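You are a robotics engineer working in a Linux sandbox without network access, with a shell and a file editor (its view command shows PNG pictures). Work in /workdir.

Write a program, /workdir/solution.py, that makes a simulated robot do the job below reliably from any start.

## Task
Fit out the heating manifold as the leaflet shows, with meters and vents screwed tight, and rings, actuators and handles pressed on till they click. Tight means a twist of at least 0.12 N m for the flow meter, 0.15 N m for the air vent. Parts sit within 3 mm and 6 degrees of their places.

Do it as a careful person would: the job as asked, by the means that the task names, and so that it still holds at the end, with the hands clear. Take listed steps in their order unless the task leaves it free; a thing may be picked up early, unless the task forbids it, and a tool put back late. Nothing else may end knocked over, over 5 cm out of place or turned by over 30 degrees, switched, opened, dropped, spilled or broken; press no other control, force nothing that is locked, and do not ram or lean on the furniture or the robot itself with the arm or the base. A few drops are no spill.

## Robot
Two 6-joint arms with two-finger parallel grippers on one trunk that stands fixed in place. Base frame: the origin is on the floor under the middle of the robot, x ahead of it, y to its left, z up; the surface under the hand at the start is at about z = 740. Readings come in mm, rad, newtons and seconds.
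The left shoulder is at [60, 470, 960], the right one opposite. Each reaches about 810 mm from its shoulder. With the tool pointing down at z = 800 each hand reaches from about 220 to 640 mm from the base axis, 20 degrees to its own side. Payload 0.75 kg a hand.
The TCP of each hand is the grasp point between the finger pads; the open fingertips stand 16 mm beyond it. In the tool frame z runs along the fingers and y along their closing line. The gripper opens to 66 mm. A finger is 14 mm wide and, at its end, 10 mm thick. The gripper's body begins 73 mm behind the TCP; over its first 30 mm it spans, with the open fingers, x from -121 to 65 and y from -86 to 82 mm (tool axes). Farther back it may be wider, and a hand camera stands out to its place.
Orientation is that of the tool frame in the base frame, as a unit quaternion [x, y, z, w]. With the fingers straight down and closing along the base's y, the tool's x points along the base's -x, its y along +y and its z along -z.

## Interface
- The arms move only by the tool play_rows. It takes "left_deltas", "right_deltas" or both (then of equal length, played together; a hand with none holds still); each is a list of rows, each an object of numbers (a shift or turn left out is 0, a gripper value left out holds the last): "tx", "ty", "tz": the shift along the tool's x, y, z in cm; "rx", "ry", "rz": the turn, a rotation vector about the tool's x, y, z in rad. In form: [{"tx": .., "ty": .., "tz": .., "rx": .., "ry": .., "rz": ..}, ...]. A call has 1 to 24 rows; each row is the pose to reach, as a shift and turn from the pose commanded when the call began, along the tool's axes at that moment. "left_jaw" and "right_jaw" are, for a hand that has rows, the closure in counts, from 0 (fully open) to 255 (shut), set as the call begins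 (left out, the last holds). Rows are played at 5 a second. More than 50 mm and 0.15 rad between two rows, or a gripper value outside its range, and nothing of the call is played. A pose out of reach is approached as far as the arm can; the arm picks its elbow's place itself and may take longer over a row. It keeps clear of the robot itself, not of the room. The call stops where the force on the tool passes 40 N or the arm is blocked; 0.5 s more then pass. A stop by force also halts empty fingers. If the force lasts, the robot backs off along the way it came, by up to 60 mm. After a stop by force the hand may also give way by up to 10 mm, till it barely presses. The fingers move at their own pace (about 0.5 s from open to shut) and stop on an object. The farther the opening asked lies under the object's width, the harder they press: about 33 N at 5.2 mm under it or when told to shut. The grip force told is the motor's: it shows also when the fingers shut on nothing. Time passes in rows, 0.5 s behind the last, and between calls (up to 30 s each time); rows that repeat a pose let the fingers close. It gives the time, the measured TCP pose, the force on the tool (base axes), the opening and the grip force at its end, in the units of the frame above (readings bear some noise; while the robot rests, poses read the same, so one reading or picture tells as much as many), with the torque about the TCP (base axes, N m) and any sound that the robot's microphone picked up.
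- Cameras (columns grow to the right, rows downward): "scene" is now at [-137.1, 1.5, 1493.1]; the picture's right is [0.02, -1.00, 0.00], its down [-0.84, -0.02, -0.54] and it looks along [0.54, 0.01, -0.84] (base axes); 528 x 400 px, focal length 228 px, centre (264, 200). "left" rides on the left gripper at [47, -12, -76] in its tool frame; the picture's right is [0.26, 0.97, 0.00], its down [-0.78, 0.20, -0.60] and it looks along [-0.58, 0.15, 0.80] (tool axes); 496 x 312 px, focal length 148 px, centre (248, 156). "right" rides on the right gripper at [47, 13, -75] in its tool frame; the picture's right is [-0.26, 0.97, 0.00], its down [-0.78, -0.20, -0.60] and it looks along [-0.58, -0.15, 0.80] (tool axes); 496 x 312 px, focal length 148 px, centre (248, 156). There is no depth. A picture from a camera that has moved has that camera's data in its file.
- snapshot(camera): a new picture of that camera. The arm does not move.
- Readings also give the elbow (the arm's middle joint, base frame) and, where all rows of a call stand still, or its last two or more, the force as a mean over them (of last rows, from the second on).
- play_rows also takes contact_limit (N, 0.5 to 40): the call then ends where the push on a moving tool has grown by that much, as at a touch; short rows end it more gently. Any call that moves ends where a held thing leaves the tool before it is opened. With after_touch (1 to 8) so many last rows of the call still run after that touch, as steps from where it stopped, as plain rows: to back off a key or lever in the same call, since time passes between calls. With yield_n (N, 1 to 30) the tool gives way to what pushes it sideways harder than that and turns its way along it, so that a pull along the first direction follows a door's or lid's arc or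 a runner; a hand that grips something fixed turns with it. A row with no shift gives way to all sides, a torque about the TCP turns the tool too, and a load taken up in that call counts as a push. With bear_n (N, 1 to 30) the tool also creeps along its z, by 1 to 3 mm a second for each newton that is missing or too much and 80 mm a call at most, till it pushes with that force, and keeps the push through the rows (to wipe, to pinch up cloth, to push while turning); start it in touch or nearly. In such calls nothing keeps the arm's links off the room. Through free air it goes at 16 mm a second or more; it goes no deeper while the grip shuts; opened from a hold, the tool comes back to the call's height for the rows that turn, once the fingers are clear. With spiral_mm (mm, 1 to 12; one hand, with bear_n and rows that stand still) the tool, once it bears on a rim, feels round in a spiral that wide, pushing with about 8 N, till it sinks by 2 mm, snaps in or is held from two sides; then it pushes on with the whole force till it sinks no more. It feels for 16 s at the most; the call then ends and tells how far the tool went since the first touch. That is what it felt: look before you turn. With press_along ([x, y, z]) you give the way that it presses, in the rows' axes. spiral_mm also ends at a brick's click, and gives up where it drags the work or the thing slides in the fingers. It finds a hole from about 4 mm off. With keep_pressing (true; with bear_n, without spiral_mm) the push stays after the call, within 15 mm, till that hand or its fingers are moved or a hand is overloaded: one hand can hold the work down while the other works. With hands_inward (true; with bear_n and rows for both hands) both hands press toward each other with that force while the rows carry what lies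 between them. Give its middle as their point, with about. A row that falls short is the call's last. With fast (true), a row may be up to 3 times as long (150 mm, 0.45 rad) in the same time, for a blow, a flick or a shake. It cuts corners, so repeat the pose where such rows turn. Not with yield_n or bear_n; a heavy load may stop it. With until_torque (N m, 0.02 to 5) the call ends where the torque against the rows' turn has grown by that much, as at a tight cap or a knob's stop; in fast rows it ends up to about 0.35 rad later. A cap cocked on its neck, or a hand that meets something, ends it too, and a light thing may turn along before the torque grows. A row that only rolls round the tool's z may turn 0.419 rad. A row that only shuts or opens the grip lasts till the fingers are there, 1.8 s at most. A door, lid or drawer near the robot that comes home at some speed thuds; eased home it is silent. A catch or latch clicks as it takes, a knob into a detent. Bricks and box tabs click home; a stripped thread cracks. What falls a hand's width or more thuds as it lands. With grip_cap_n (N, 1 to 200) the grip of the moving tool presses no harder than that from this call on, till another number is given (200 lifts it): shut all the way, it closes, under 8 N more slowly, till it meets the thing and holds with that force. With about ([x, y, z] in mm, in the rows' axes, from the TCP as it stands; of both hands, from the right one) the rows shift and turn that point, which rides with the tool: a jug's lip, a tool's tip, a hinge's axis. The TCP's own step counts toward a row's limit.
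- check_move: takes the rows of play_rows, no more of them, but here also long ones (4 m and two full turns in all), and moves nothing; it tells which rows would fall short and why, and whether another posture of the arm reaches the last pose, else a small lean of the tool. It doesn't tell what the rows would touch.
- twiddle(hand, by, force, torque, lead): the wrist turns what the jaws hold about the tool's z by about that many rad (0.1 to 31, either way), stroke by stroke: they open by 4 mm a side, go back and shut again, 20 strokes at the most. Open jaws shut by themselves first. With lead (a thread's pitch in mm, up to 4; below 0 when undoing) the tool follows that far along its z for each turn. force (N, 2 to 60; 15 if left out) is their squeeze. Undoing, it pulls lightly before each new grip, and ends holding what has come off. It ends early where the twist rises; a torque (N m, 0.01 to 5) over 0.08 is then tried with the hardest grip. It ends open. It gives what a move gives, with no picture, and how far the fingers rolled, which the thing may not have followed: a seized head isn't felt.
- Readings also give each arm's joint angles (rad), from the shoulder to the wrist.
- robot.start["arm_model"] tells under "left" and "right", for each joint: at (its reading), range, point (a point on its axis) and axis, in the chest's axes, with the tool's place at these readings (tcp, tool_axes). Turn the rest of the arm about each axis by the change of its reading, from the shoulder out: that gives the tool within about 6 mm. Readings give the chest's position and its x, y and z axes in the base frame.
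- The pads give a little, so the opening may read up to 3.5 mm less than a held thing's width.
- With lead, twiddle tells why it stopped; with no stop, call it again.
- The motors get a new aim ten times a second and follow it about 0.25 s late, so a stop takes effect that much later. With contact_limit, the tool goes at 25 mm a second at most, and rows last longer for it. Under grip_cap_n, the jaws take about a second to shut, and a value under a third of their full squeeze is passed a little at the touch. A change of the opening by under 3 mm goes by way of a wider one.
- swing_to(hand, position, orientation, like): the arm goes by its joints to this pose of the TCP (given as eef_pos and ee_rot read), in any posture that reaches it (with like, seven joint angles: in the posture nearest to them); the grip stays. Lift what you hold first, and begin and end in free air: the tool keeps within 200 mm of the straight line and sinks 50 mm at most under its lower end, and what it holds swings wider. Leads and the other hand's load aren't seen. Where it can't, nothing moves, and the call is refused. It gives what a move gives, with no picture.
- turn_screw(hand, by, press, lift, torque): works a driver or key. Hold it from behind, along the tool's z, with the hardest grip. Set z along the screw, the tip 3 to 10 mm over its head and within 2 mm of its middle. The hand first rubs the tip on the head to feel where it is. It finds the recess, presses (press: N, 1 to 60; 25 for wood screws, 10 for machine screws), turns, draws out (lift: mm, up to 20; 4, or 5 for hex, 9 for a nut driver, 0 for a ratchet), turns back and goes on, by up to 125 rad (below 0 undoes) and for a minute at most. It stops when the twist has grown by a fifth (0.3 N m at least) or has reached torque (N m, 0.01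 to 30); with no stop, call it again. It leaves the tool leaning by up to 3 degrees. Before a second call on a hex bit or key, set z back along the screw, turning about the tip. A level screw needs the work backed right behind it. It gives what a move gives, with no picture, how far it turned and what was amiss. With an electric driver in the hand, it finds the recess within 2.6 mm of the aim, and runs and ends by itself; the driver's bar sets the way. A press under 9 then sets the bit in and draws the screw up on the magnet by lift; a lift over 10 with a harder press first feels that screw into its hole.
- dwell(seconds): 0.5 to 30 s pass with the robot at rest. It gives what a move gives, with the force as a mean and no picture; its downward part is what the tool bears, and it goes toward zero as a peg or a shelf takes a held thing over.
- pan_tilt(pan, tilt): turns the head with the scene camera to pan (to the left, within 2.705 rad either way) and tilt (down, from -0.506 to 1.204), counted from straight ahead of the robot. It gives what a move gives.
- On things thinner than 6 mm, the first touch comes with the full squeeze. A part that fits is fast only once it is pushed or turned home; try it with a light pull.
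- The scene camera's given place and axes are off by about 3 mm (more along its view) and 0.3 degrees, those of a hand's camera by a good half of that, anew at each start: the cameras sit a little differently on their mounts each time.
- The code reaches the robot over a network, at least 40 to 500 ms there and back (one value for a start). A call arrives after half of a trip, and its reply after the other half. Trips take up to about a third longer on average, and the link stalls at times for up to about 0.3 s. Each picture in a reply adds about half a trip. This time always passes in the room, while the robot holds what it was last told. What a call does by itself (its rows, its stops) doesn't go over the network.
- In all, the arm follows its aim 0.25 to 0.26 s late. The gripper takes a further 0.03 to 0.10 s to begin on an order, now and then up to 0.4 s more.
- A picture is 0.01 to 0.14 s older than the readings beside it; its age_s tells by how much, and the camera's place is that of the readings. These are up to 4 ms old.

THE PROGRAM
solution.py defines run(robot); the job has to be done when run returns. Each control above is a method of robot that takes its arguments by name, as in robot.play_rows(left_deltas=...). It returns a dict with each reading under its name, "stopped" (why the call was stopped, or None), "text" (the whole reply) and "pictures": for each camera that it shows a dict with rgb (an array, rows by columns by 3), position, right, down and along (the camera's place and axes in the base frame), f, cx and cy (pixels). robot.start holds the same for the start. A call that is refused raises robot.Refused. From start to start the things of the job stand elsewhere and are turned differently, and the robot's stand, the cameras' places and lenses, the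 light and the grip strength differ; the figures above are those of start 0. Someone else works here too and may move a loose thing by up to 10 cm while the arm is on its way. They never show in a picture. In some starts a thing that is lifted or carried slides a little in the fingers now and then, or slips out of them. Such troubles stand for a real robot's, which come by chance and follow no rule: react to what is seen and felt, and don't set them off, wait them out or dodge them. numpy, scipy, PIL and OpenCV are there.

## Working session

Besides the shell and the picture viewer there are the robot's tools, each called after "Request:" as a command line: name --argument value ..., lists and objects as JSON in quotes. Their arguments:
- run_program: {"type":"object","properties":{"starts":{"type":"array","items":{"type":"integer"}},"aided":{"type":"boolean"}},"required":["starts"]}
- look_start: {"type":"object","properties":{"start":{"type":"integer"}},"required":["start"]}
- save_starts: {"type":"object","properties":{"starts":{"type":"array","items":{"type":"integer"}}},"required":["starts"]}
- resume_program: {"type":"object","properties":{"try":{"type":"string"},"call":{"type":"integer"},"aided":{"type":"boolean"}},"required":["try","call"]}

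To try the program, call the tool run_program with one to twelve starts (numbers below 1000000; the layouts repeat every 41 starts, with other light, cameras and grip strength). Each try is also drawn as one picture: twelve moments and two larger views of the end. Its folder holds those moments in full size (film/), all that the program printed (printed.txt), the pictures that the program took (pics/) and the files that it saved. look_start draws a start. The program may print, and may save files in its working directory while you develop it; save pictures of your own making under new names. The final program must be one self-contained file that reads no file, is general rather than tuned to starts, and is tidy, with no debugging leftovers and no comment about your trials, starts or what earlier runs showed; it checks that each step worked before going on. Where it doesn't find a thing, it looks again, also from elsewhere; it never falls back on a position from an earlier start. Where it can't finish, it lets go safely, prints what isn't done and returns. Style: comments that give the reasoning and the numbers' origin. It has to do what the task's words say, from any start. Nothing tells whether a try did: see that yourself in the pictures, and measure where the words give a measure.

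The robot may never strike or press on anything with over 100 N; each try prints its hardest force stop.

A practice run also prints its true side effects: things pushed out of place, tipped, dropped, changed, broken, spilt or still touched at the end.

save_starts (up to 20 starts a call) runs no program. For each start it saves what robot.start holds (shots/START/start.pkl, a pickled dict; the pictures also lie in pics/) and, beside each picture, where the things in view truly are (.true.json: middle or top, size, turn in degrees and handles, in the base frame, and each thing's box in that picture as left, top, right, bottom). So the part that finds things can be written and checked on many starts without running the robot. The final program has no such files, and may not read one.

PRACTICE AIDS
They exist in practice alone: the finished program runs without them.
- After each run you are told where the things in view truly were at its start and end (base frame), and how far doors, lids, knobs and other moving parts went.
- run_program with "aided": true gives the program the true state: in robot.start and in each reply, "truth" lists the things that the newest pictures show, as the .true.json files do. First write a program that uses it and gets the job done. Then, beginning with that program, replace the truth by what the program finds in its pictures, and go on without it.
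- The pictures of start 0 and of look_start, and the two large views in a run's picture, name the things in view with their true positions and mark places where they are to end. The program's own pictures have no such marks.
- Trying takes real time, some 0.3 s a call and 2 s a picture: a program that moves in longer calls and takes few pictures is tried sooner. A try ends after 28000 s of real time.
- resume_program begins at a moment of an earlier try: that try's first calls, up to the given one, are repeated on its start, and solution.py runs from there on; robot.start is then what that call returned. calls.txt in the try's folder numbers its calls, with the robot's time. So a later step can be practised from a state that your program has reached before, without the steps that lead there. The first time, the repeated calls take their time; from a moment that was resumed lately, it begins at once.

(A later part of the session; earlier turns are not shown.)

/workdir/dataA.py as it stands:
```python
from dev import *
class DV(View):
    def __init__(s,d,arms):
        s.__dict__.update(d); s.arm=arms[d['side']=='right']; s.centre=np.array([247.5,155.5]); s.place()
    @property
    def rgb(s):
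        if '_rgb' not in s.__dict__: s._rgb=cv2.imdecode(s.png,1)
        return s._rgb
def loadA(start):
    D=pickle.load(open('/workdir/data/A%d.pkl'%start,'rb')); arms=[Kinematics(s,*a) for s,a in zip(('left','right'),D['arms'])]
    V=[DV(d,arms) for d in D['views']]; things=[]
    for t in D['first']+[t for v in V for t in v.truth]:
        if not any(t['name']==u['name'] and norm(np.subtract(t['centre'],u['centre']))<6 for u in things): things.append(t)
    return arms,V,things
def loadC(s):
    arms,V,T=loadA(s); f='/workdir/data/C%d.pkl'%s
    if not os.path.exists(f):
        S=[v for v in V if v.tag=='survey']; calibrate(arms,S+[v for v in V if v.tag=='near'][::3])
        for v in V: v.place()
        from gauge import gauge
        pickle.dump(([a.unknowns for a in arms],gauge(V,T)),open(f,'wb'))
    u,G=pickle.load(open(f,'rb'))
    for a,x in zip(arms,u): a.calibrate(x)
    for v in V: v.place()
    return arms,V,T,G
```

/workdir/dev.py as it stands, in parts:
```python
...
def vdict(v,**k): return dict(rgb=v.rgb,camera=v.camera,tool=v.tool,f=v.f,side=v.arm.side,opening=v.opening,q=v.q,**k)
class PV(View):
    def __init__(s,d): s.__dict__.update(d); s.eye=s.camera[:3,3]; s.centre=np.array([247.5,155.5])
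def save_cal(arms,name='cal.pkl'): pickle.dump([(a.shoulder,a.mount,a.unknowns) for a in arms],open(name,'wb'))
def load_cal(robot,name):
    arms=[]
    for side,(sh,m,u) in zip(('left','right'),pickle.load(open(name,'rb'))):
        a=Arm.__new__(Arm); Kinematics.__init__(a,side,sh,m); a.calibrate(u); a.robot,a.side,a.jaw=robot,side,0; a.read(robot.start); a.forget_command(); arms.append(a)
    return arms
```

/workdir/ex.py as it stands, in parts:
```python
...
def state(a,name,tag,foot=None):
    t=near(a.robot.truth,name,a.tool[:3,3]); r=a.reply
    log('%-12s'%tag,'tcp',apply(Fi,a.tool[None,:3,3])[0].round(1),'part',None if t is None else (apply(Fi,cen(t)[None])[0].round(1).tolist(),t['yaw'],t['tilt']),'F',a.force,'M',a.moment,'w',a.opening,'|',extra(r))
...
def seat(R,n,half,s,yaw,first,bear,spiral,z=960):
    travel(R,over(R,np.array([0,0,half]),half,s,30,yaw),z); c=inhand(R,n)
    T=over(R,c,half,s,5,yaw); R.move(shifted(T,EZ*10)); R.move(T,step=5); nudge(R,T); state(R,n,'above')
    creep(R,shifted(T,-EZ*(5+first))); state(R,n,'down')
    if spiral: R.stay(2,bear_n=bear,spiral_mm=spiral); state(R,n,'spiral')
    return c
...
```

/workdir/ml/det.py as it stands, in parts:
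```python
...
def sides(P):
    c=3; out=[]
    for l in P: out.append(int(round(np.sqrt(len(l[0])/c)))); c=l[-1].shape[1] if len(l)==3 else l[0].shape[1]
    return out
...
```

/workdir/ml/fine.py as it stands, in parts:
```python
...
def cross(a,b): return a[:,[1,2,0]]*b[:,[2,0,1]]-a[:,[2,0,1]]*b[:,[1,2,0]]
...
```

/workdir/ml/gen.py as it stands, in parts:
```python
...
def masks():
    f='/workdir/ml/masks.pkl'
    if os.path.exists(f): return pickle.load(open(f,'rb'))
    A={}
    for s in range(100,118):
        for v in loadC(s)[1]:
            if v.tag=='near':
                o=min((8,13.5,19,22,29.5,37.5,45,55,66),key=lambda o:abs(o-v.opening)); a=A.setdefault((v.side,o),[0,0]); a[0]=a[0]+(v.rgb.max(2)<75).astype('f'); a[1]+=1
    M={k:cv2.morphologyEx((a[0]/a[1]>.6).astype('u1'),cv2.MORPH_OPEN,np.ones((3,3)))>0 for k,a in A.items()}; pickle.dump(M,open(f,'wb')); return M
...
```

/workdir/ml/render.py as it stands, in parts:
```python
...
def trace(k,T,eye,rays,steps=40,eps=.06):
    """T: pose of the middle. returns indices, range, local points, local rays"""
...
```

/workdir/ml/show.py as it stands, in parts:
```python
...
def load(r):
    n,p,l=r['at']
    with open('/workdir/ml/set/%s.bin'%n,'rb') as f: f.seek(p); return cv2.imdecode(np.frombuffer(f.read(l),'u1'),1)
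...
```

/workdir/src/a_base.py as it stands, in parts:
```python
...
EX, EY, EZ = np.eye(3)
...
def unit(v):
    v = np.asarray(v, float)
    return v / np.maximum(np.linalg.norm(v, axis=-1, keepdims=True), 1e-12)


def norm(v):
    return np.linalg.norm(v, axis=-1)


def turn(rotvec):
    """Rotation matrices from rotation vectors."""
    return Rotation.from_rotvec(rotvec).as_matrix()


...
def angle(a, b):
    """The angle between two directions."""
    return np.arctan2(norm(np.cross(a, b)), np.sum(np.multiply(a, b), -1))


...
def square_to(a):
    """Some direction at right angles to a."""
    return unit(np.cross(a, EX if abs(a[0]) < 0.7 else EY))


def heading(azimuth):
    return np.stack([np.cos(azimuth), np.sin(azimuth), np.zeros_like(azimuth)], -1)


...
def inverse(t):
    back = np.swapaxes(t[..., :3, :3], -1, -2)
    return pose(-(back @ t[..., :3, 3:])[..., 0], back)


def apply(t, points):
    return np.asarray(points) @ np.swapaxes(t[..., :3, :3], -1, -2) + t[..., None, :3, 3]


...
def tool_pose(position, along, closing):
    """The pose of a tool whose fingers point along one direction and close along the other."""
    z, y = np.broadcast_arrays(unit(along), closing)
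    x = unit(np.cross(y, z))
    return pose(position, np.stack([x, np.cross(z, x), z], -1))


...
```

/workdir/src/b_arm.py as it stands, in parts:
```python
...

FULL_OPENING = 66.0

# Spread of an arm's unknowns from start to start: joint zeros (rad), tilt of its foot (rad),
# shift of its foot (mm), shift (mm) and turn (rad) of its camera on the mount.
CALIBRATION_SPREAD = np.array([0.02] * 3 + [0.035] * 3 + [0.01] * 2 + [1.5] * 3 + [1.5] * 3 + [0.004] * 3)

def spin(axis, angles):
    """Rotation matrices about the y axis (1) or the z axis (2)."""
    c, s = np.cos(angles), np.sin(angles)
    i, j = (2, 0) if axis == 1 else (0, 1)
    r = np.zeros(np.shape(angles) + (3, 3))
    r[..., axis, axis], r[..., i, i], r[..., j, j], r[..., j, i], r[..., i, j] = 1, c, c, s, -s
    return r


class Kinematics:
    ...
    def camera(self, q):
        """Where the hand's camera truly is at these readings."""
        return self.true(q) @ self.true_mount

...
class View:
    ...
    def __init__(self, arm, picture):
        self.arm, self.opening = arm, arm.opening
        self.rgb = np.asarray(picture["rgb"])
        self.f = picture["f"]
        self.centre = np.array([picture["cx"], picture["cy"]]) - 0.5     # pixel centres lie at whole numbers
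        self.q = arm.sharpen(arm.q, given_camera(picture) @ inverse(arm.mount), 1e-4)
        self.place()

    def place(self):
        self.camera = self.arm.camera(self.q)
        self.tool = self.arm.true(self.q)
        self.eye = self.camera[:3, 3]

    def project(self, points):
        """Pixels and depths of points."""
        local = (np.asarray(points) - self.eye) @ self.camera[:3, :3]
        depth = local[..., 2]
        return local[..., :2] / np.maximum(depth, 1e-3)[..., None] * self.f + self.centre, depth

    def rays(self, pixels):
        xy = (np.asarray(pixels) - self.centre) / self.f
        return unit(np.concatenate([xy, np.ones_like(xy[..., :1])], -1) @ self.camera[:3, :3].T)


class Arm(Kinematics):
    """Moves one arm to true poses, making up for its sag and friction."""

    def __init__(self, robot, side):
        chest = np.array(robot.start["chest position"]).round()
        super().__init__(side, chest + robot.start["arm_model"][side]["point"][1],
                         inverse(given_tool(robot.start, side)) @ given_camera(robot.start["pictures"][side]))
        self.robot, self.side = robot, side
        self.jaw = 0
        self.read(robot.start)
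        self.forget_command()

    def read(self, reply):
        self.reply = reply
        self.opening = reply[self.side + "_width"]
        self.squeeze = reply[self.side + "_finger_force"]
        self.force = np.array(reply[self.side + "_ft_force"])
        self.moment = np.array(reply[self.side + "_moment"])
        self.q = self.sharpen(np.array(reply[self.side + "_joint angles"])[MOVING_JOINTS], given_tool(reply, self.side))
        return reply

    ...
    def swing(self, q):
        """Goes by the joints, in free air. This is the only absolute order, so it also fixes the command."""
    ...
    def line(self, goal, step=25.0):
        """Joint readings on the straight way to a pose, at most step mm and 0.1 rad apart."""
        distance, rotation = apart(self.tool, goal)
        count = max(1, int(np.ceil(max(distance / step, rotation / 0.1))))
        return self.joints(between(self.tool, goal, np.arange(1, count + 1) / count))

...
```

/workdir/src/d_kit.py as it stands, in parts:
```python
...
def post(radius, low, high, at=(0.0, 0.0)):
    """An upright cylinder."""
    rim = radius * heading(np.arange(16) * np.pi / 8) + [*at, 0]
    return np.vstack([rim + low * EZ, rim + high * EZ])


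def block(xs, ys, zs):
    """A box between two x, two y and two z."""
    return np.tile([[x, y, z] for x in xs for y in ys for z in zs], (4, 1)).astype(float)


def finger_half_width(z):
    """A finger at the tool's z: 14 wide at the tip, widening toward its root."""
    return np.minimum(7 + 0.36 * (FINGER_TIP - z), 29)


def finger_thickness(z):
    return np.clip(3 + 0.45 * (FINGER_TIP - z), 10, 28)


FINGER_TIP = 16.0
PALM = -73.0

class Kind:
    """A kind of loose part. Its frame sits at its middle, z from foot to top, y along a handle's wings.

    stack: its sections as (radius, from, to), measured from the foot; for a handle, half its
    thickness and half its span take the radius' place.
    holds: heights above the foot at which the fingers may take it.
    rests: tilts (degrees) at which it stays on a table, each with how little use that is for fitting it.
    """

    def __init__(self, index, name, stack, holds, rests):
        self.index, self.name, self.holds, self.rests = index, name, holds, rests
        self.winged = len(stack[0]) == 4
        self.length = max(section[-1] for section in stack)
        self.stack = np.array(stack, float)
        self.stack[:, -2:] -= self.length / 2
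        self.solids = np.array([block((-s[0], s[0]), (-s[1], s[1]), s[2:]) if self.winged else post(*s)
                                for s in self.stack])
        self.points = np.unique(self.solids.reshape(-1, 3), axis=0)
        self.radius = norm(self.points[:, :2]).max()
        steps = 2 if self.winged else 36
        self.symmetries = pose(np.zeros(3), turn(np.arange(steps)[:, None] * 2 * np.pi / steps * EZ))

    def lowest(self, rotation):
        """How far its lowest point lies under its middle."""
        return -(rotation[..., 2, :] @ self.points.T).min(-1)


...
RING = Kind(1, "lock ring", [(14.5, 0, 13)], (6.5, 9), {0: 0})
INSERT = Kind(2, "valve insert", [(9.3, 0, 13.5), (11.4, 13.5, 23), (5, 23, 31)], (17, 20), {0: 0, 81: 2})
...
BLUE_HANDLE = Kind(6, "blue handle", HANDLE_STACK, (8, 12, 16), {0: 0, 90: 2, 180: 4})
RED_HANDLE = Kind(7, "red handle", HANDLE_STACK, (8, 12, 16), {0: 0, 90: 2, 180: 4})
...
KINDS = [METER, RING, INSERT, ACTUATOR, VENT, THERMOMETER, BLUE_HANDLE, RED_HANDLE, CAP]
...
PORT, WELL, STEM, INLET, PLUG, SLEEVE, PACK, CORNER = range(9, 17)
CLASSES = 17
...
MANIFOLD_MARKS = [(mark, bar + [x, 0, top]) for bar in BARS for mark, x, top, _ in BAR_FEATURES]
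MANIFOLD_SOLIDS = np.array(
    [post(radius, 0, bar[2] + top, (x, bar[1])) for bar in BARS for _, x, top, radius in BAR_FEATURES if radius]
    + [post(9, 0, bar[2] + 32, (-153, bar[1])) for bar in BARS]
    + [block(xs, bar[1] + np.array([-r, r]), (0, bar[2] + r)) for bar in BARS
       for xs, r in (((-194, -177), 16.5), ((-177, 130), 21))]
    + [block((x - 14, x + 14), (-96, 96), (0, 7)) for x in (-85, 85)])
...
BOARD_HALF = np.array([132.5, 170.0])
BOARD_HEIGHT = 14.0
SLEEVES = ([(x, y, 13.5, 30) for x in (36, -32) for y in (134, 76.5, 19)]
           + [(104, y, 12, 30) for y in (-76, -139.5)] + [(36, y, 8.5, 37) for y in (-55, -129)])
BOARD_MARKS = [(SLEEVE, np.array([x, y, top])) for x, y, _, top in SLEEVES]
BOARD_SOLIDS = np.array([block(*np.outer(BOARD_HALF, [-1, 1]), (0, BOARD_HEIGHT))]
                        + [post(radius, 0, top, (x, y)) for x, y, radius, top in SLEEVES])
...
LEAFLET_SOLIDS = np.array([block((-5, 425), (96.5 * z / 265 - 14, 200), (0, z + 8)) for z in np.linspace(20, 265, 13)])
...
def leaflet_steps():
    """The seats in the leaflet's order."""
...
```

View /workdir/v/a.png

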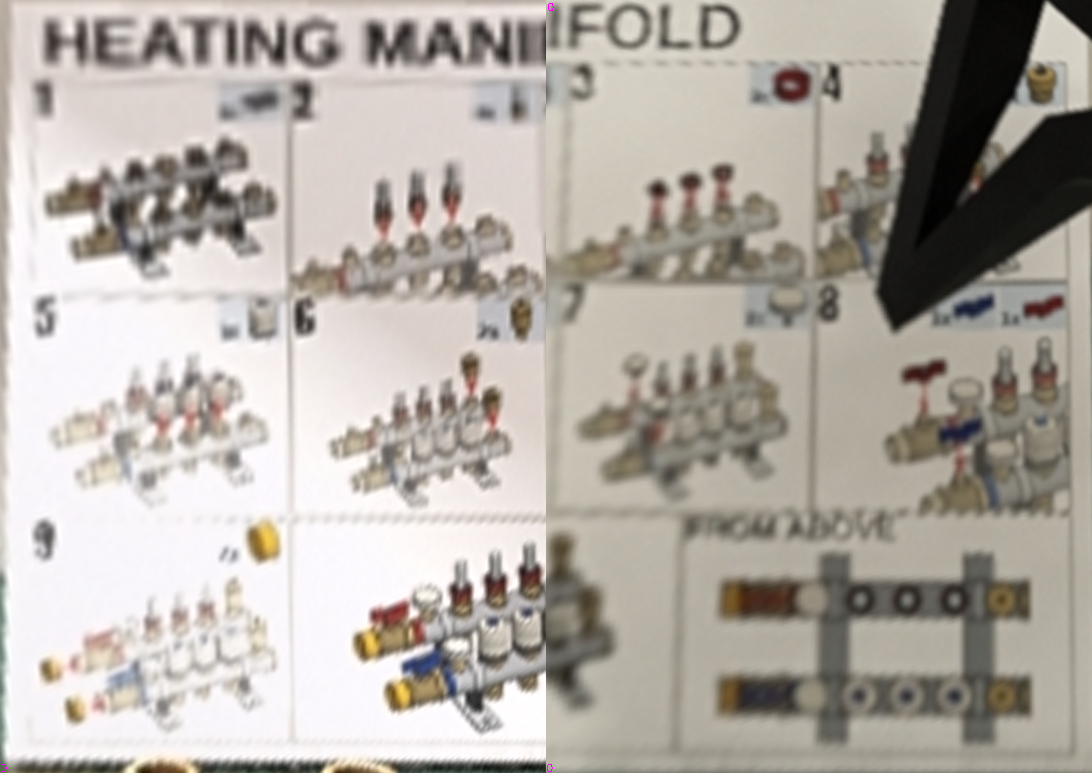

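```bash
cd /workdir; cat > src/e_net.py <<'EOF'
from d_kit import *  # DEV

# ---------------------------------------------------------------- finding things in a picture
#
# Two small convolutional nets, trained on pictures of the kit, do the seeing: the finder proposes
# where things are, and the refiner corrects a guessed pose from a cut-out around it.

class Net:
    """A layer (weights, biases) folds square cells into one; (weights, biases, weights) is a residual block."""

    def __init__(self, layers):
        self.layers = layers

    def __call__(self, pictures, conditions):
        x = pictures.astype(np.float32) * np.float32(4 / 255) - np.float32(1.8)
        for weights, biases, *back in self.layers:
            count, rows, columns, depth = x.shape
            side = round((len(weights) / depth) ** 0.5)
            if back:
                padded = np.pad(x, ((0, 0), (side // 2,) * 2, (side // 2,) * 2, (0, 0)))
                cells = np.lib.stride_tricks.sliding_window_view(padded, (side, side), (1, 2)).transpose(0, 1, 2, 4, 5, 3)
            else:
                cells = x.reshape(count, rows // side, side, columns // side, side, depth).swapaxes(2, 3)
            y = (cells.reshape(-1, len(weights)) @ weights).reshape(*cells.shape[:3], -1)
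            y += (conditions.astype(np.float32) @ biases)[:, None, None]
            x = x + (np.maximum(y, 0).reshape(-1, y.shape[3]) @ back[0]).reshape(x.shape) if back else y
        return x


def chart_rays(points, distance):
    """Rays (in the chart's axes) through points of a stereographic chart, given in pixels from its middle.

    This projection keeps shapes, so a part looks alike anywhere in the wide picture; things at
    the given distance get one pixel a millimetre.
    """
    p = points / (2 * distance)
    stretch = 1 + p[..., :1] ** 2 + p[..., 1:] ** 2
    return np.concatenate([2 * p, 2 - stretch], -1) / stretch


def chart(view, axes, distance, points):
    """The picture redrawn at these points of a chart about the ray axes[:, 2]."""
    rays = chart_rays(points, np.float32(distance)) @ (axes.T @ view.camera[:3, :3]).astype(np.float32)
    source = rays[..., :2] / np.maximum(rays[..., 2:], 0.05) * np.float32(view.f) + view.centre.astype(np.float32)
    return cv2.remap(view.rgb, source, None, cv2.INTER_LINEAR)


def pixel_grid(corner, size):
    return np.dstack(np.meshgrid(*(np.arange(n, dtype=np.float32) + np.float32(c) for c, n in zip(corner, size))))


def is_winged(mark):
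    return (mark == BLUE_HANDLE.index) | (mark == RED_HANDLE.index)


class Sighting:
    """A pose of a thing of class mark. weight and axis_weight are the inverse covariances of middle and axis."""

    def __init__(self, mark, middle, axis=EZ, wing=EY, spread=10.0, axis_spread=1.0):
        self.mark, self.middle, self.axis, self.wing = mark, middle, axis, wing
        self.weight, self.axis_weight = np.eye(3) / spread ** 2, np.eye(3) / axis_spread ** 2
        self.seen = 0.0          # how sure the refiner is that the thing is there
        self.blur = 0.0          # how unsure it is of the pose, for choosing between two readings


class Eyes:
    # Pixels a millimetre in the refiner's cut-out, so that each class about fills it.
    ZOOM = np.array([0.76, 1.6, 1.5, 0.88, 0.8, 1.15, 1.02, 1.02, 1.25, 1.3, 1.5, 1.5, 1.0, 1.0, 1.3, 0.6, 0.7])
    CUT_OUT = pixel_grid((-31.5, -31.5), (64, 64))

    def __init__(self):
        self.finder, self.refiner = map(Net, unpack_nets())

    def propose(self, view):
        """Rough poses of whatever the picture shows within 55 degrees of straight down."""
        axes, distance = np.diag([1.0, -1.0, -1.0]), 1.1 * (view.eye[2] - TABLE_Z - 35)
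        rays = view.rays(pixel_grid((0, 0), np.array(view.rgb.shape[1::-1]) // 8 + 1) * 8).reshape(-1, 3) @ axes
        rays = rays[rays[:, 2] > np.cos(55 * DEG)]
        if len(rays) < 100:
            return []
        points = 2 * distance * rays[:, :2] / (1 + rays[:, 2:])
        points = pixel_grid(points.min(0), (np.ptp(points, axis=0) // 8 + 2) * 8)
        out = self.finder(chart(view, axes, distance, points)[None], np.ones((1, 1)))[0]
        # For each cell of 8 x 8 pixels and each class: evidence, shift, scale, axis, doubled wing angle.
        out = out.reshape(*out.shape[:2], CLASSES, 9)
        evidence = np.ascontiguousarray(out[..., 0])
        found = []
        for row, column, mark in np.argwhere((evidence > -1.5) & (evidence == cv2.dilate(evidence, np.ones((3, 3))))):
            o = out[row, column, mark].astype(float)
            ray = chart_rays(points[8 * row, 8 * column] + 3.5 + 8 * o[1:3], distance)
            local, half = axes @ swing(EZ, ray), np.arctan2(o[8], o[7]) / 2
            wing, sight = local @ heading(half), axes @ ray
            found.append(Sighting(mark, view.eye + sight * distance * 2 / (1 + ray[2]) * np.exp(-o[3] / 5),
                                  unit(local @ o[4:7]), unit(wing - sight * wing[2] / sight[2])))
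        return found

    def refine(self, view, guesses, rounds=2):
        """Corrected sightings, one for each guess."""
        for _ in range(rounds):
            guesses = [better for first in range(0, len(guesses), 8) for better in self.correct(view, guesses[first:first + 8])]
        return guesses

    def correct(self, view, guesses):
        """One round. Each cut-out is turned so that the guessed axis points up, and is also read mirrored."""
        pictures, conditions, charts = [], [], []
        for guess in guesses:
            ray, distance, mark = unit(guess.middle - view.eye), norm(guess.middle - view.eye), guess.mark
            axis = -guess.axis if mark == RING.index and guess.axis @ ray > 0 else guess.axis
            down = unit((np.cross(ray, guess.wing) if is_winged(mark) else ray * (axis @ ray) - axis) + 1e-6 * square_to(ray))
            down = -down if down @ axis > 0 else down
            axes = np.column_stack([np.cross(down, ray), down, ray])
            picture = chart(view, axes, distance * self.ZOOM[mark], self.CUT_OUT)
            a, w = axis @ axes, guess.wing @ axes * is_winged(mark)
            w = -w if w[0] < 0 else w
            for mirror in (1, -1):
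                condition = np.zeros(3 * CLASSES + 4)
                condition[mark:3 * CLASSES:CLASSES] = 1, a[1], a[2]
                condition[-4:] = mirror * a[0], w[0], mirror * w[2], 100 / distance - 0.6
                pictures.append(picture[:, ::mirror])
                conditions.append(condition)
            charts.append((axes, distance, a, w))
        out = self.refiner(np.array(pictures), np.array(conditions)).reshape(len(guesses), 2, -1).astype(float)
        # Outputs: evidence, shift (in 4 pixels), log range (in 1/12), change of axis and of wing
        # (in 1/4), and the log spreads of shift, range, axis across the ray and axis along it.
        out[:, 1, [1, 4, 8, 9]] *= -1
        better = []
        for guess, (axes, distance, a, w), o in zip(guesses, charts, out.mean(1)):
            zoom, mark = self.ZOOM[guess.mark], guess.mark
            distance_now = distance * np.exp(np.clip(o[3] / 12, -0.3, 0.3))
            s = Sighting(mark, view.eye + axes @ chart_rays(4 * o[1:3], distance * zoom) * distance_now, guess.axis)
            if not PORT <= mark <= PACK:
                s.axis = unit(axes @ (a + o[4:7] / 4))
            if is_winged(mark):
                s.wing = unit(axes @ (w + o[7:10] / 4))
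            # The calibration leaves 0.3 mm and 0.15 degrees, on top of what the net expects of itself.
            spread = np.exp(np.clip(o[10:] - 1.5, -5, 2))
            across = np.hypot(3 * spread[0] / zoom, 0.3 + 0.0025 * distance)
            s.weight = axes / np.array([across, across, distance * np.hypot(spread[1] / 9, 0.012)]) ** 2 @ axes.T
            s.axis_weight = axes / np.hypot(spread[[2, 2, 3]] / 4, 0.02) ** 2 @ axes.T
            s.seen, s.blur = 1 / (1 + np.exp(-np.clip(o[0], -20, 20))), o[10:].sum()
            better.append(s)
        return better


def unpack_nets():  # DEV
    import pickle, os  # DEV
    return [pickle.load(open('/workdir/ml/' + n, 'rb')) for n in os.environ.get('NETS', 'D.pkl,F.pkl').split(',')]  # DEV
EOF
cat > src/f_scene.py <<'EOF'
from e_net import *  # DEV

# ---------------------------------------------------------------- what is where

def misfit(difference, weight):
    """Squared length of a difference, in spreads."""
    return difference @ weight @ difference


def loosened(weight, spread):
    return np.linalg.inv(np.linalg.inv(weight) + spread ** 2 * np.eye(3))


def robust_mean(values, weights, start):
    """The weighted mean of vectors near start, and its weight; those some spreads off count little."""
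    mean = start
    for _ in range(4):
        shares = [weight / (1 + misfit(value - mean, weight) / 8) for value, weight in zip(values, weights)]
        mean = np.linalg.solve(sum(shares), sum(share @ value for share, value in zip(shares, values)))
    return mean, sum(shares)


class Thing(Sighting):
    """Something that has been sighted, with its pose from all its sightings."""

    def __init__(self, sighting, scene):
        super().__init__(sighting.mark, sighting.middle, sighting.axis, sighting.wing)
        self.kind = KINDS[self.mark] if self.mark < PORT else None
        self.scene, self.sightings, self.belief = scene, [], 0.0
        self.add(sighting)

    def add(self, sighting):
        self.sightings = sorted(self.sightings, key=lambda s: -np.trace(s.weight))[:11] + [sighting]
        self.belief = min(self.belief + sighting.seen, 4.0)
        self.middle, self.weight = robust_mean([s.middle for s in self.sightings], [s.weight for s in self.sightings], self.middle)
        self.fuse_axes()
        if self.kind:
            self.rest()

    def fuse_axes(self):
        """One picture may show a part end for end, so this starts from the axis that most agree with."""
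        def agreeing(axis, other):
            return -axis if self.kind is RING and axis @ other < 0 else axis

        def support(candidate):
            return sum(np.trace(s.axis_weight) ** 0.5 * np.exp(-(angle(agreeing(s.axis, candidate.axis), candidate.axis) / 0.35) ** 2)
                       for s in self.sightings)

        best = max(self.sightings, key=support)
        axis, self.axis_weight = robust_mean([agreeing(s.axis, best.axis) for s in self.sightings],
                                             [s.axis_weight for s in self.sightings], best.axis)
        self.axis = agreeing(unit(axis), EZ)
        if is_winged(self.mark):
            self.wing = np.linalg.eigh(sum(np.trace(s.weight) * np.outer(s.wing, s.wing) for s in self.sightings))[1][:, 2]

    def rest(self):
        """Sharpens the pose by what holds the part up: a picture tells height less well than the flat table does."""
        tilt = angle(self.axis, EZ) / DEG
        floors, level = self.scene.floors_at(self.middle, self.kind.radius + 2)
        # Only these tilts are stable on level ground; in a sleeve or at an edge others are, too.
        nearest = min([0, 180] + list(self.kind.rests), key=lambda rest: abs(rest - tilt))
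        if abs(nearest - tilt) < (12 if level else 4):
            self.axis = swing(EZ, unit(self.axis * [1, 1, 0] + 1e-9 * EX)) @ EZ * np.sin(nearest * DEG) + EZ * np.cos(nearest * DEG)
        if is_winged(self.mark) and abs(self.wing[2]) < 0.12:
            self.wing = unit(self.wing * [1, 1, 0])
        covariance = np.linalg.inv(self.weight)
        gap = min((floor + self.kind.lowest(self.pose[:3, :3]) - self.middle[2] for floor in floors), key=abs)
        variance = covariance[2, 2] + (0.5 if level else 1.0) ** 2
        if abs(gap) < 1.5 + 2.5 * variance ** 0.5:
            self.middle = self.middle + covariance[2] * gap / variance
            self.weight = self.weight + np.outer(EZ, EZ) / (variance - covariance[2, 2])

    @property
    def pose(self):
        """A round part's y is taken level, as fingers can best close on it that way."""
        return tool_pose(self.middle, self.axis, self.wing if is_winged(self.mark) else np.cross(EZ, self.axis) + 1e-6 * EY)

    def doubt(self, spread=2.0, axis_spread=0.1):
        """Boils the sightings down to one loose one, so that the next pictures decide."""
        self.sightings = [Sighting(self.mark, self.middle, self.axis, self.wing, spread, axis_spread)]
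        self.weight = self.sightings[0].weight


class Fixture:
    """The manifold or the board: a known pattern of marks, standing on the table at some x, y and yaw."""

    def __init__(self, marks):
        self.marks, self.state, self.weight = marks, None, None

    @property
    def pose(self):
        return pose([*self.state[:2], TABLE_Z], turn(self.state[2] * EZ))

    def find(self, things, least):
        """Tries every yaw with every thing as every mark of its class; keeps the pose that explains the most."""
        pairs = [(thing, local) for thing in things for mark, local in self.marks
                 if thing.mark == mark and abs(thing.middle[2] - TABLE_Z - local[2]) < 10]
        if len(pairs) < least:
            return False
        seen, local = np.array([t.middle[:2] for t, _ in pairs]), np.array([local for _, local in pairs])
        worth = np.array([min(thing.belief, 3) for thing, _ in pairs])
        best = (0,)
        for yaw in np.arange(0, 360, 1.5) * DEG:
            origins = seen - (local @ turn(yaw * EZ).T)[:, :2]
            distances = norm(origins[:, None] - origins)
            scores = np.exp(-(distances / 5) ** 2) @ worth
            if scores.max() > best[0]:
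                best = scores.max(), [*origins[scores.argmax()], yaw], distances[scores.argmax()] < 7
        if np.sum(best[2]) < least:
            return False
        self.state, self.weight = np.array(best[1]), np.diag([10.0, 10.0, 0.1]) ** 0 * np.diag([0.01, 0.01, 100.0])
        self.update([pair for pair, agrees in zip(pairs, best[2]) if agrees])
        return True

    def update(self, pairs):
        """Takes in (sighting, where that lies in the fixture's frame) pairs; returns how many agree."""
        before, weight, agreeing = self.state, self.weight, 0
        for _ in range(5):
            weight, pull, agreeing = self.weight.copy(), self.weight @ (before - self.state), 0
            for sighting, local in pairs:
                lever = self.pose[:3, :3] @ local
                miss = sighting.middle - self.pose[:3, 3] - lever
                slope = np.column_stack([EX, EY, np.cross(EZ, lever)])
                off = misfit(miss, sighting.weight)
                share = slope.T @ sighting.weight / (1 + off / 6)
                weight, pull, agreeing = weight + share @ slope, pull + share @ miss, agreeing + (off < 20)
            self.state = self.state + np.linalg.solve(weight, pull)
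        self.weight = weight
        return agreeing

    def doubt(self, spread):
        """It may have shifted by this much, and turned by as much at 150 mm from its middle."""
        self.weight = np.linalg.inv(np.linalg.inv(self.weight) + np.diag([spread, spread, spread / 150]) ** 2)


class Scene:
    """Keeps track of the manifold, the board, the loose parts and whatever else is in the way."""

    def __init__(self):
        self.eyes, self.seats = Eyes(), leaflet_steps()
        self.manifold, self.board = Fixture(MANIFOLD_MARKS), Fixture(BOARD_MARKS)
        self.things = []
        self.table_edge = 0.0      # x of the table's near edge
        self.manifold_marks_seen = 0

    @property
    def located(self):
        return self.manifold.state is not None and self.board.state is not None

    def parts(self, kind=None):
        """The loose parts, the surest first."""
        return sorted((t for t in self.things if t.kind and kind in (None, t.kind)), key=lambda t: -t.belief)

    def forget(self, thing):
        self.things = [t for t in self.things if t is not thing]

    def seat_pose(self, seat):
        return self.manifold.pose @ seat.local

    def floors_at(self, point, radius):
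        """The heights on which a part at this point may rest, and whether the ground there is level and bare."""
        if self.board.state is None:
            return (TABLE_Z, TABLE_Z + BOARD_HEIGHT), False
        local = apply(inverse(self.board.pose), [point])[0]
        outside = np.max(np.abs(local[:2]) - BOARD_HALF)
        floors = [TABLE_Z] * int(outside > -radius) + [TABLE_Z + BOARD_HEIGHT] * int(outside < 4)
        by_sleeve = any(np.hypot(local[0] - x, local[1] - y) < r + radius for x, y, r, _ in SLEEVES)
        return floors, len(floors) == 1 and not by_sleeve

    def in_work_area(self, points):
        """The kit's own stretch of the table: from 75 mm past the manifold to 230 mm past the board."""
        return ((apply(inverse(self.manifold.pose), points)[..., 0] < 205)
                & np.all(apply(inverse(self.board.pose), points)[..., :2] < [330, 400], -1))

    def plausible(self, sighting):
        """Whether a sighting can be what it is taken for, rather than a print on the leaflet or a fitted part."""
        height = sighting.middle[2] - TABLE_Z
        if sighting.seen < 0.5 or not -25 < height < 215:
            return False
        if not self.located or sighting.mark >= PORT:
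            return True
        local = apply(inverse(self.manifold.pose), [sighting.middle])[0]
        on_manifold = abs(local[0] + 40) < 185 and abs(local[1]) < 80
        if any(seat.filled and norm(local - seat.middle) < (22 if seat.kind.index == sighting.mark else 12) for seat in self.seats):
            return False
        return self.in_work_area([sighting.middle])[0] and (height < 75 or on_manifold)

    def manifold_marks(self):
        """The marks that are not covered, and the fitted parts that show well, as (class, pose in the manifold's frame)."""
        filled = [seat for seat in self.seats if seat.filled]
        marks = [(mark, pose(local, swing(EZ, EX) if mark in (INLET, PLUG) else np.eye(3))) for mark, local in MANIFOLD_MARKS
                 if all(norm((local - seat.middle)[:2]) > 10 for seat in filled)]
        return marks + [(seat.kind.index, seat.local) for seat in filled if seat.done and seat.kind not in (RING, INSERT)]

    def observe(self, view, search=True):
        """Takes in a picture. Without search, only the manifold is looked at."""
        if self.located:
            self.manifold_marks_seen = self.follow(view, self.manifold, self.manifold_marks())
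            if search:
                self.follow(view, self.board, [(mark, pose(local)) for mark, local in BOARD_MARKS])
        if not search:
            return
        expected = [t for t in self.things if view.shows(t.middle, 420) and (t.kind or t.mark >= PACK or not self.located)]
        proposed = [p for p in self.eyes.propose(view) if not PORT <= p.mark <= SLEEVE or not self.located]
        for guess in proposed:
            if PORT <= guess.mark <= PACK:
                guess.axis = -EY if guess.mark in (INLET, PLUG) else EZ
        guesses = [s for s in self.eyes.refine(view, proposed + expected, 1) if s.seen > 0.1]
        sightings = []
        for s in sorted(self.eyes.refine(view, guesses, 2), key=lambda s: s.blur):
            ray = unit(s.middle - view.eye)
            if self.plausible(s) and not any(o.mark == s.mark and norm(np.cross(o.middle - s.middle, ray)) < 9 for o in sightings):
                sightings.append(s)
        unseen = list(expected)
        for s in sightings:
            offs = [misfit(s.middle - t.middle, np.linalg.inv(np.linalg.inv(s.weight) + np.linalg.inv(t.weight) + 2 * np.eye(3)))
                    if t.mark == s.mark else np.inf for t in self.things]
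            if offs and min(offs) < 20:
                thing = self.things[np.argmin(offs)]
                thing.add(s)
                unseen = [t for t in unseen if t is not thing]
            else:
                self.things.append(Thing(s, self))
        for thing in unseen:
            if not view.hides(thing.middle):
                # A close look from above counts most; from afar, other parts may be in the way.
                thing.belief -= np.interp(norm((thing.middle - view.eye) * [1.6, 1.6, 1]), [220, 480], [2.0, 0.3])
        self.tidy()

    def follow(self, view, fixture, marks):
        """Corrects a fixture's pose by those of its marks that the picture shows."""
        marks = [(mark, local, fixture.pose @ local) for mark, local in marks]
        marks = [m for m in marks if view.shows(m[2][:3, 3], 330) and not view.hides(m[2][:3, 3])]
        sightings = self.eyes.refine(view, [Sighting(mark, t[:3, 3], t[:3, 2], t[:3, 1]) for mark, _, t in marks])
        fixture.doubt(0.3)
        return fixture.update([(s, m[1][:3, 3]) for s, m in zip(sightings, marks) if s.seen > 0.6])

    def tidy(self):
        """Drops what is no longer believed in, and the less certain of two parts in one place."""
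        kept = []
        for thing in sorted(self.things, key=lambda t: -t.belief):
            if thing.belief > 0.2 and not any(norm(thing.middle - t.middle) < 10 and (t.mark == thing.mark or t.kind and thing.kind)
                                              for t in kept):
                kept.append(thing)
        self.things = kept

    def locate(self):
        """Finds the manifold and the board among the marks sighted so far."""
        if self.manifold.find(self.things, 6) and self.board.find(self.things, 4):
            for thing in self.things:
                thing.seen = 1.0
            self.things = [t for t in self.things if not PORT <= t.mark <= SLEEVE and self.plausible(t)]
            for thing in self.parts():
                thing.rest()
        return self.located

    def solids(self, without=None):
        """Everything that the hands must keep clear of."""
        manifold, board = self.manifold.pose, self.board.pose
        groups = [apply(manifold, MANIFOLD_SOLIDS), apply(board, BOARD_SOLIDS),
                  # The robot's own stand, and the neighbouring jobs on both sides.
                  [block((0, 195), (-900, 900), (0, 840)), block((0, 130), (-250, 250), (0, 1600))],
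                  apply(manifold, [block((205, 900), (-300, 500), (0, 130))]),
                  apply(board, [block((-300, 500), (400, 900), (0, 30)), block((225, 500), (400, 900), (0, 280))])]
        groups += [apply(self.seat_pose(seat), seat.kind.solids) for seat in self.seats if seat.filled]
        corners = [t for t in self.things if t.mark == CORNER and t.belief > 1.5 and abs(t.axis[1]) > 0.8]
        for corner in corners:
            along = unit(corner.axis * [1, 1, 0])
            back = np.cross(EZ, along) * np.sign(np.cross(EZ, along)[0])
            groups.append(apply(pose([*corner.middle[:2], TABLE_Z], np.column_stack([along, back, EZ])), LEAFLET_SOLIDS))
        if not any(self.in_work_area([corner.middle])[0] for corner in corners):
            # The leaflet was not made out: take it to stand right behind the manifold and the board.
            groups.append(apply(manifold @ pose([-470, 150, 0]), LEAFLET_SOLIDS * [1.7, 1, 1]))
        for thing in self.things:
            if thing.kind and thing is not without:
                groups.append(apply(thing.pose, thing.kind.solids))
            elif thing.mark == PACK and thing.belief > 1.5:
                groups.append([post(43, 0, TABLE_Z + 20, thing.middle[:2])])
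        return np.concatenate(groups)
EOF
tail -1 ml/f1.log
```

```text
7000 1042 fn 0.019 fp 0.041 |R 1.07 1.7% 3.4 1.4 |S 0.97 1.8% 3.7 2.2 |H 0.85 1.6% 3.4 1.6 |M 1.26 2.2%  VAL |R 1.06 2.2% 3.7 1.4 |S 0.98 2.1% 4.7 2.6 |H 0.96 2.0% 4.5 2.2 |M 1.19 3.3%
```

```bash
cd /workdir; python - <<'EOF'
import re
def sub(f,a,b,n=1):
    s=open(f).read(); assert s.count(a)>=1,(f,a); open(f,'w').write(s.replace(a,b) if n==0 else s.replace(a,b,n))
sub('src/f_scene.py','np.diag([10.0, 10.0, 0.1]) ** 0 * np.diag([0.01, 0.01, 100.0])','np.diag([0.01, 0.01, 100.0])')
sub('src/f_scene.py','swing(EZ, unit(self.axis * [1, 1, 0] + 1e-9 * EX)) @ EZ * np.sin','unit(self.axis * [1, 1, 0] + 1e-9 * EX) * np.sin')
s=open('src/d_kit.py').read(); i=s.index('def finger_half_width'); j=s.index('class Kind'); open('src/d_kit.py','w').write(s[:i]+s[j:])
sub('src/b_arm.py','''FULL_OPENING = 66.0
''','''FULL_OPENING = 66.0
FINGER_TIP = 16.0                      # along the tool's z
PALM = -73.0
''')
sub('src/b_arm.py','''def spin(axis''','''def finger_half_width(z):
    """A finger at the tool's z: 14 wide and 10 thick at its tip, and growing toward its root."""
    return np.minimum(7 + 0.36 * (FINGER_TIP - z), 29)


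def finger_thickness(z):
    return np.clip(3 + 0.45 * (FINGER_TIP - z), 10, 28)


def spin(axis''')
sub('src/b_arm.py','''        return unit(np.concatenate([xy, np.ones_like(xy[..., :1])], -1) @ self.camera[:3, :3].T)
''','''        return unit(np.concatenate([xy, np.ones_like(xy[..., :1])], -1) @ self.camera[:3, :3].T)

    def shows(self, point, within):
        pixel, depth = self.project(point)
        return depth > 0 and norm(point - self.eye) < within and np.all(np.abs(pixel - self.centre) < self.centre - 5)

    def hides(self, point):
        """Whether a finger, or what the fingers hold, is in front of a point."""
        sight = apply(inverse(self.tool), self.eye + np.arange(20, 150, 5)[:, None] * unit(point - self.eye))
        x, y, z = np.abs(sight[:, 0]), np.abs(sight[:, 1]) - self.opening / 2, sight[:, 2]
        if np.any((z < FINGER_TIP + 3) & (x < finger_half_width(z) + 3) & (y > -3) & (y < finger_thickness(z) + 3)):
            return True
        return self.load is not None and self.load.contains(sight).any()
''')
sub('src/b_arm.py','self.arm, self.opening = arm, arm.opening','self.arm, self.opening, self.load = arm, arm.opening, arm.load')
sub('src/b_arm.py','''        self.jaw = 0
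        self.read''','''        self.jaw, self.load, self.clicked = 0, None, False
        self.read''')
sub('src/b_arm.py','''        self.reply = reply
''','''        self.reply = reply
        self.clicked |= any(line.startswith("heard") and ("snap" in line or "click" in line) for line in reply["text"].splitlines())
''')
sub('dev.py','''a.robot,a.side,a.jaw=robot,side,0;''','''a.robot,a.side,a.jaw,a.load,a.clicked=robot,side,0,None,False;''')
sub('dev.py','class PV(View):\n','class PV(View):\n    load=None\n')
sub('dataA.py','class DV(View):\n','class DV(View):\n    load=None\n')
EOF
grep -h -o "heard.\{0,80\}" runs/*/calls.log | sort | uniq -c | sort -rn | head; grep -h -o "stopped.\{0,110\}" runs/*/calls.log | sed 's/[0-9]\+/N/g' | sort | uniq -c | sort -rn | head -20; python - <<'EOF'
import pickle
d=pickle.load(open('/workdir/shots/0/start.pkl','rb')); print(d.keys()); print(d['text'][-600:])
EOF
sed -n 1,19p runs/016_start0/log.txt | cut -c1-260
```

```text
      3 heard: snap stopped in row 2 (right hand): it sank and bears again, or is held from t
      5 stopped in row N (right hand): it sank and bears again, or is held from two sides; the commanded pose is now the meas
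      3 stopped in row N (right hand): the force on the tool passed its limit at N N (the readings are from after the stop);
      1 stopped: the twist at the wrist rose to the torque asked for
      1 stopped in row N (right hand): the held thing left the tool; the commanded pose is now the measured one
      1 stopped in row N (right hand): the force on the tool passed its limit at N N (the readings are from after the stop)
dict_keys(['stopped', 'text', 'clock', 'left_eef_pos', 'left_ee_rot', 'left_ft_force', 'left_moment', 'left_width', 'left_finger_force', 'left_joint angles', 'left_elbow', 'right_eef_pos', 'right_ee_rot', 'right_ft_force', 'right_moment', 'right_width', 'right_finger_force', 'right_joint angles', 'right_elbow', 'chest position', 'chest axes', 'head pan, tilt', 'pictures', 'arm_model'])
left_moment: [-0.02, 0.03, 0.0]
left_width: 65.9
left_finger_force: 0.1
left_joint angles: [0.443, 0.194, 0.0, 1.407, -0.002, 1.564, 0.438]
left_elbow: [164.1, 417.9, 1242.3]
right_eef_pos: [348.6, -46.5, 1003.9]
right_ee_rot: [-0.003, 1.0, -0.01, -0.006]
right_ft_force: [0.1, -0.1, -0.3]
right_moment: [0.0, -0.03, 0.0]
right_width: 66.0
right_finger_force: 0.1
right_joint angles: [0.972, 0.6, 0.0, 0.871, 0.0, 1.695, 0.965]
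right_elbow: [184.7, -287.7, 1174.3]
chest position: [0.1, 0.1, 959.9]
chest axes: [[1.0, 0.0004, 0.0], [-0.0004, 1.0, 0.0], [0.0, 0.0, 1.0]]
head pan, tilt: [0.023, 0.995]
== a
nudge 2 [ 0.89 -0.52  0.78 -0.29 -0.01 -0.33]
inhand dial thermometer [-0.01  1.   19.59] 0 -166.0
nudge 4 [ 0.51 -0.29  0.21  0.14 -0.15  0.02]
above        tcp [-99.7  49.5 163.8] part ([-99.9, 48.0, 144.0], -166.0, 0) F [ 3.3  0.9 -0.6] M [-0.03  0.   -0.01] w 37.5 | 
down         tcp [-100.4   48.4  155.2] part ([-100.9, 47.0, 135.0], -166.0, 0) F [-0.4  0.9  1. ] M [ 0.01  0.03 -0.04] w 37.5 | 
spiral       tcp [-100.1   47.3  138.1] part ([-100.9, 47.0, 118.0], -166.0, 2) F [8.2 2.3 7.5] M [-0.02  0.01  0.03] w 37.5 | the right tool went since the first touch: [-1.0, -0.1, 0.1]
clear        tcp [-99.6  46.9 198.6] part ([-100.9, 47.0, 118.0], -166.0, 0) F [ 0.1  0.2 -2. ] M [-0.01  0.02  0.02] w 54.2 | 
CALL 29
== b
nudge 2 [-0.12 -0.44 -0.08  0.01  0.04  0.03]
inhand blue wing handle [-0.33  0.61 11.95] 1 -91.0
nudge 4 [-0.1   0.49  0.76  0.28  0.09  0.04]
above        tcp [-153.2  -47.5  129.2] part ([-153.6, -48.1, 118.0], -91.0, 0) F [ 0.5 -0.4 -1.8] M [-0.07 -0.03 -0.01] w 12.7 | 
down         tcp [-152.4  -47.1  121.5] part ([-152.6, -48.1, 110.0], -91.0, 0) F [-0.7  0.7  5. ] M [0.   0.07 0.03] w 12.7 | 
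spiral       tcp [-153.5  -48.1  112.1] part ([-153.6, -49.1, 101.0], -91.0, 0) F [-1.4 -0.3  2.3] M [ 0.07 -0.08 -0.01] w 12.7 | the right tool went since the first touch: [-0.7, 0.7, -9.1] heard: snap stopped in row 2 (right hand): it sank and bears again, o
bear         tcp [-158.1  -47.6  108.3] part ([-158.6, -49.2, 97.0], -91.0, 3) F [-10.   -3.5  23.7] M [-0.33  0.34 -0.08] w 12.7 | 
clear        tcp [-153.1  -48.9  170.9] part None F [-0.4  0.4 -1.2] M [ 0.   -0.01  0.03] w 39.5 | 
CALL 56
```

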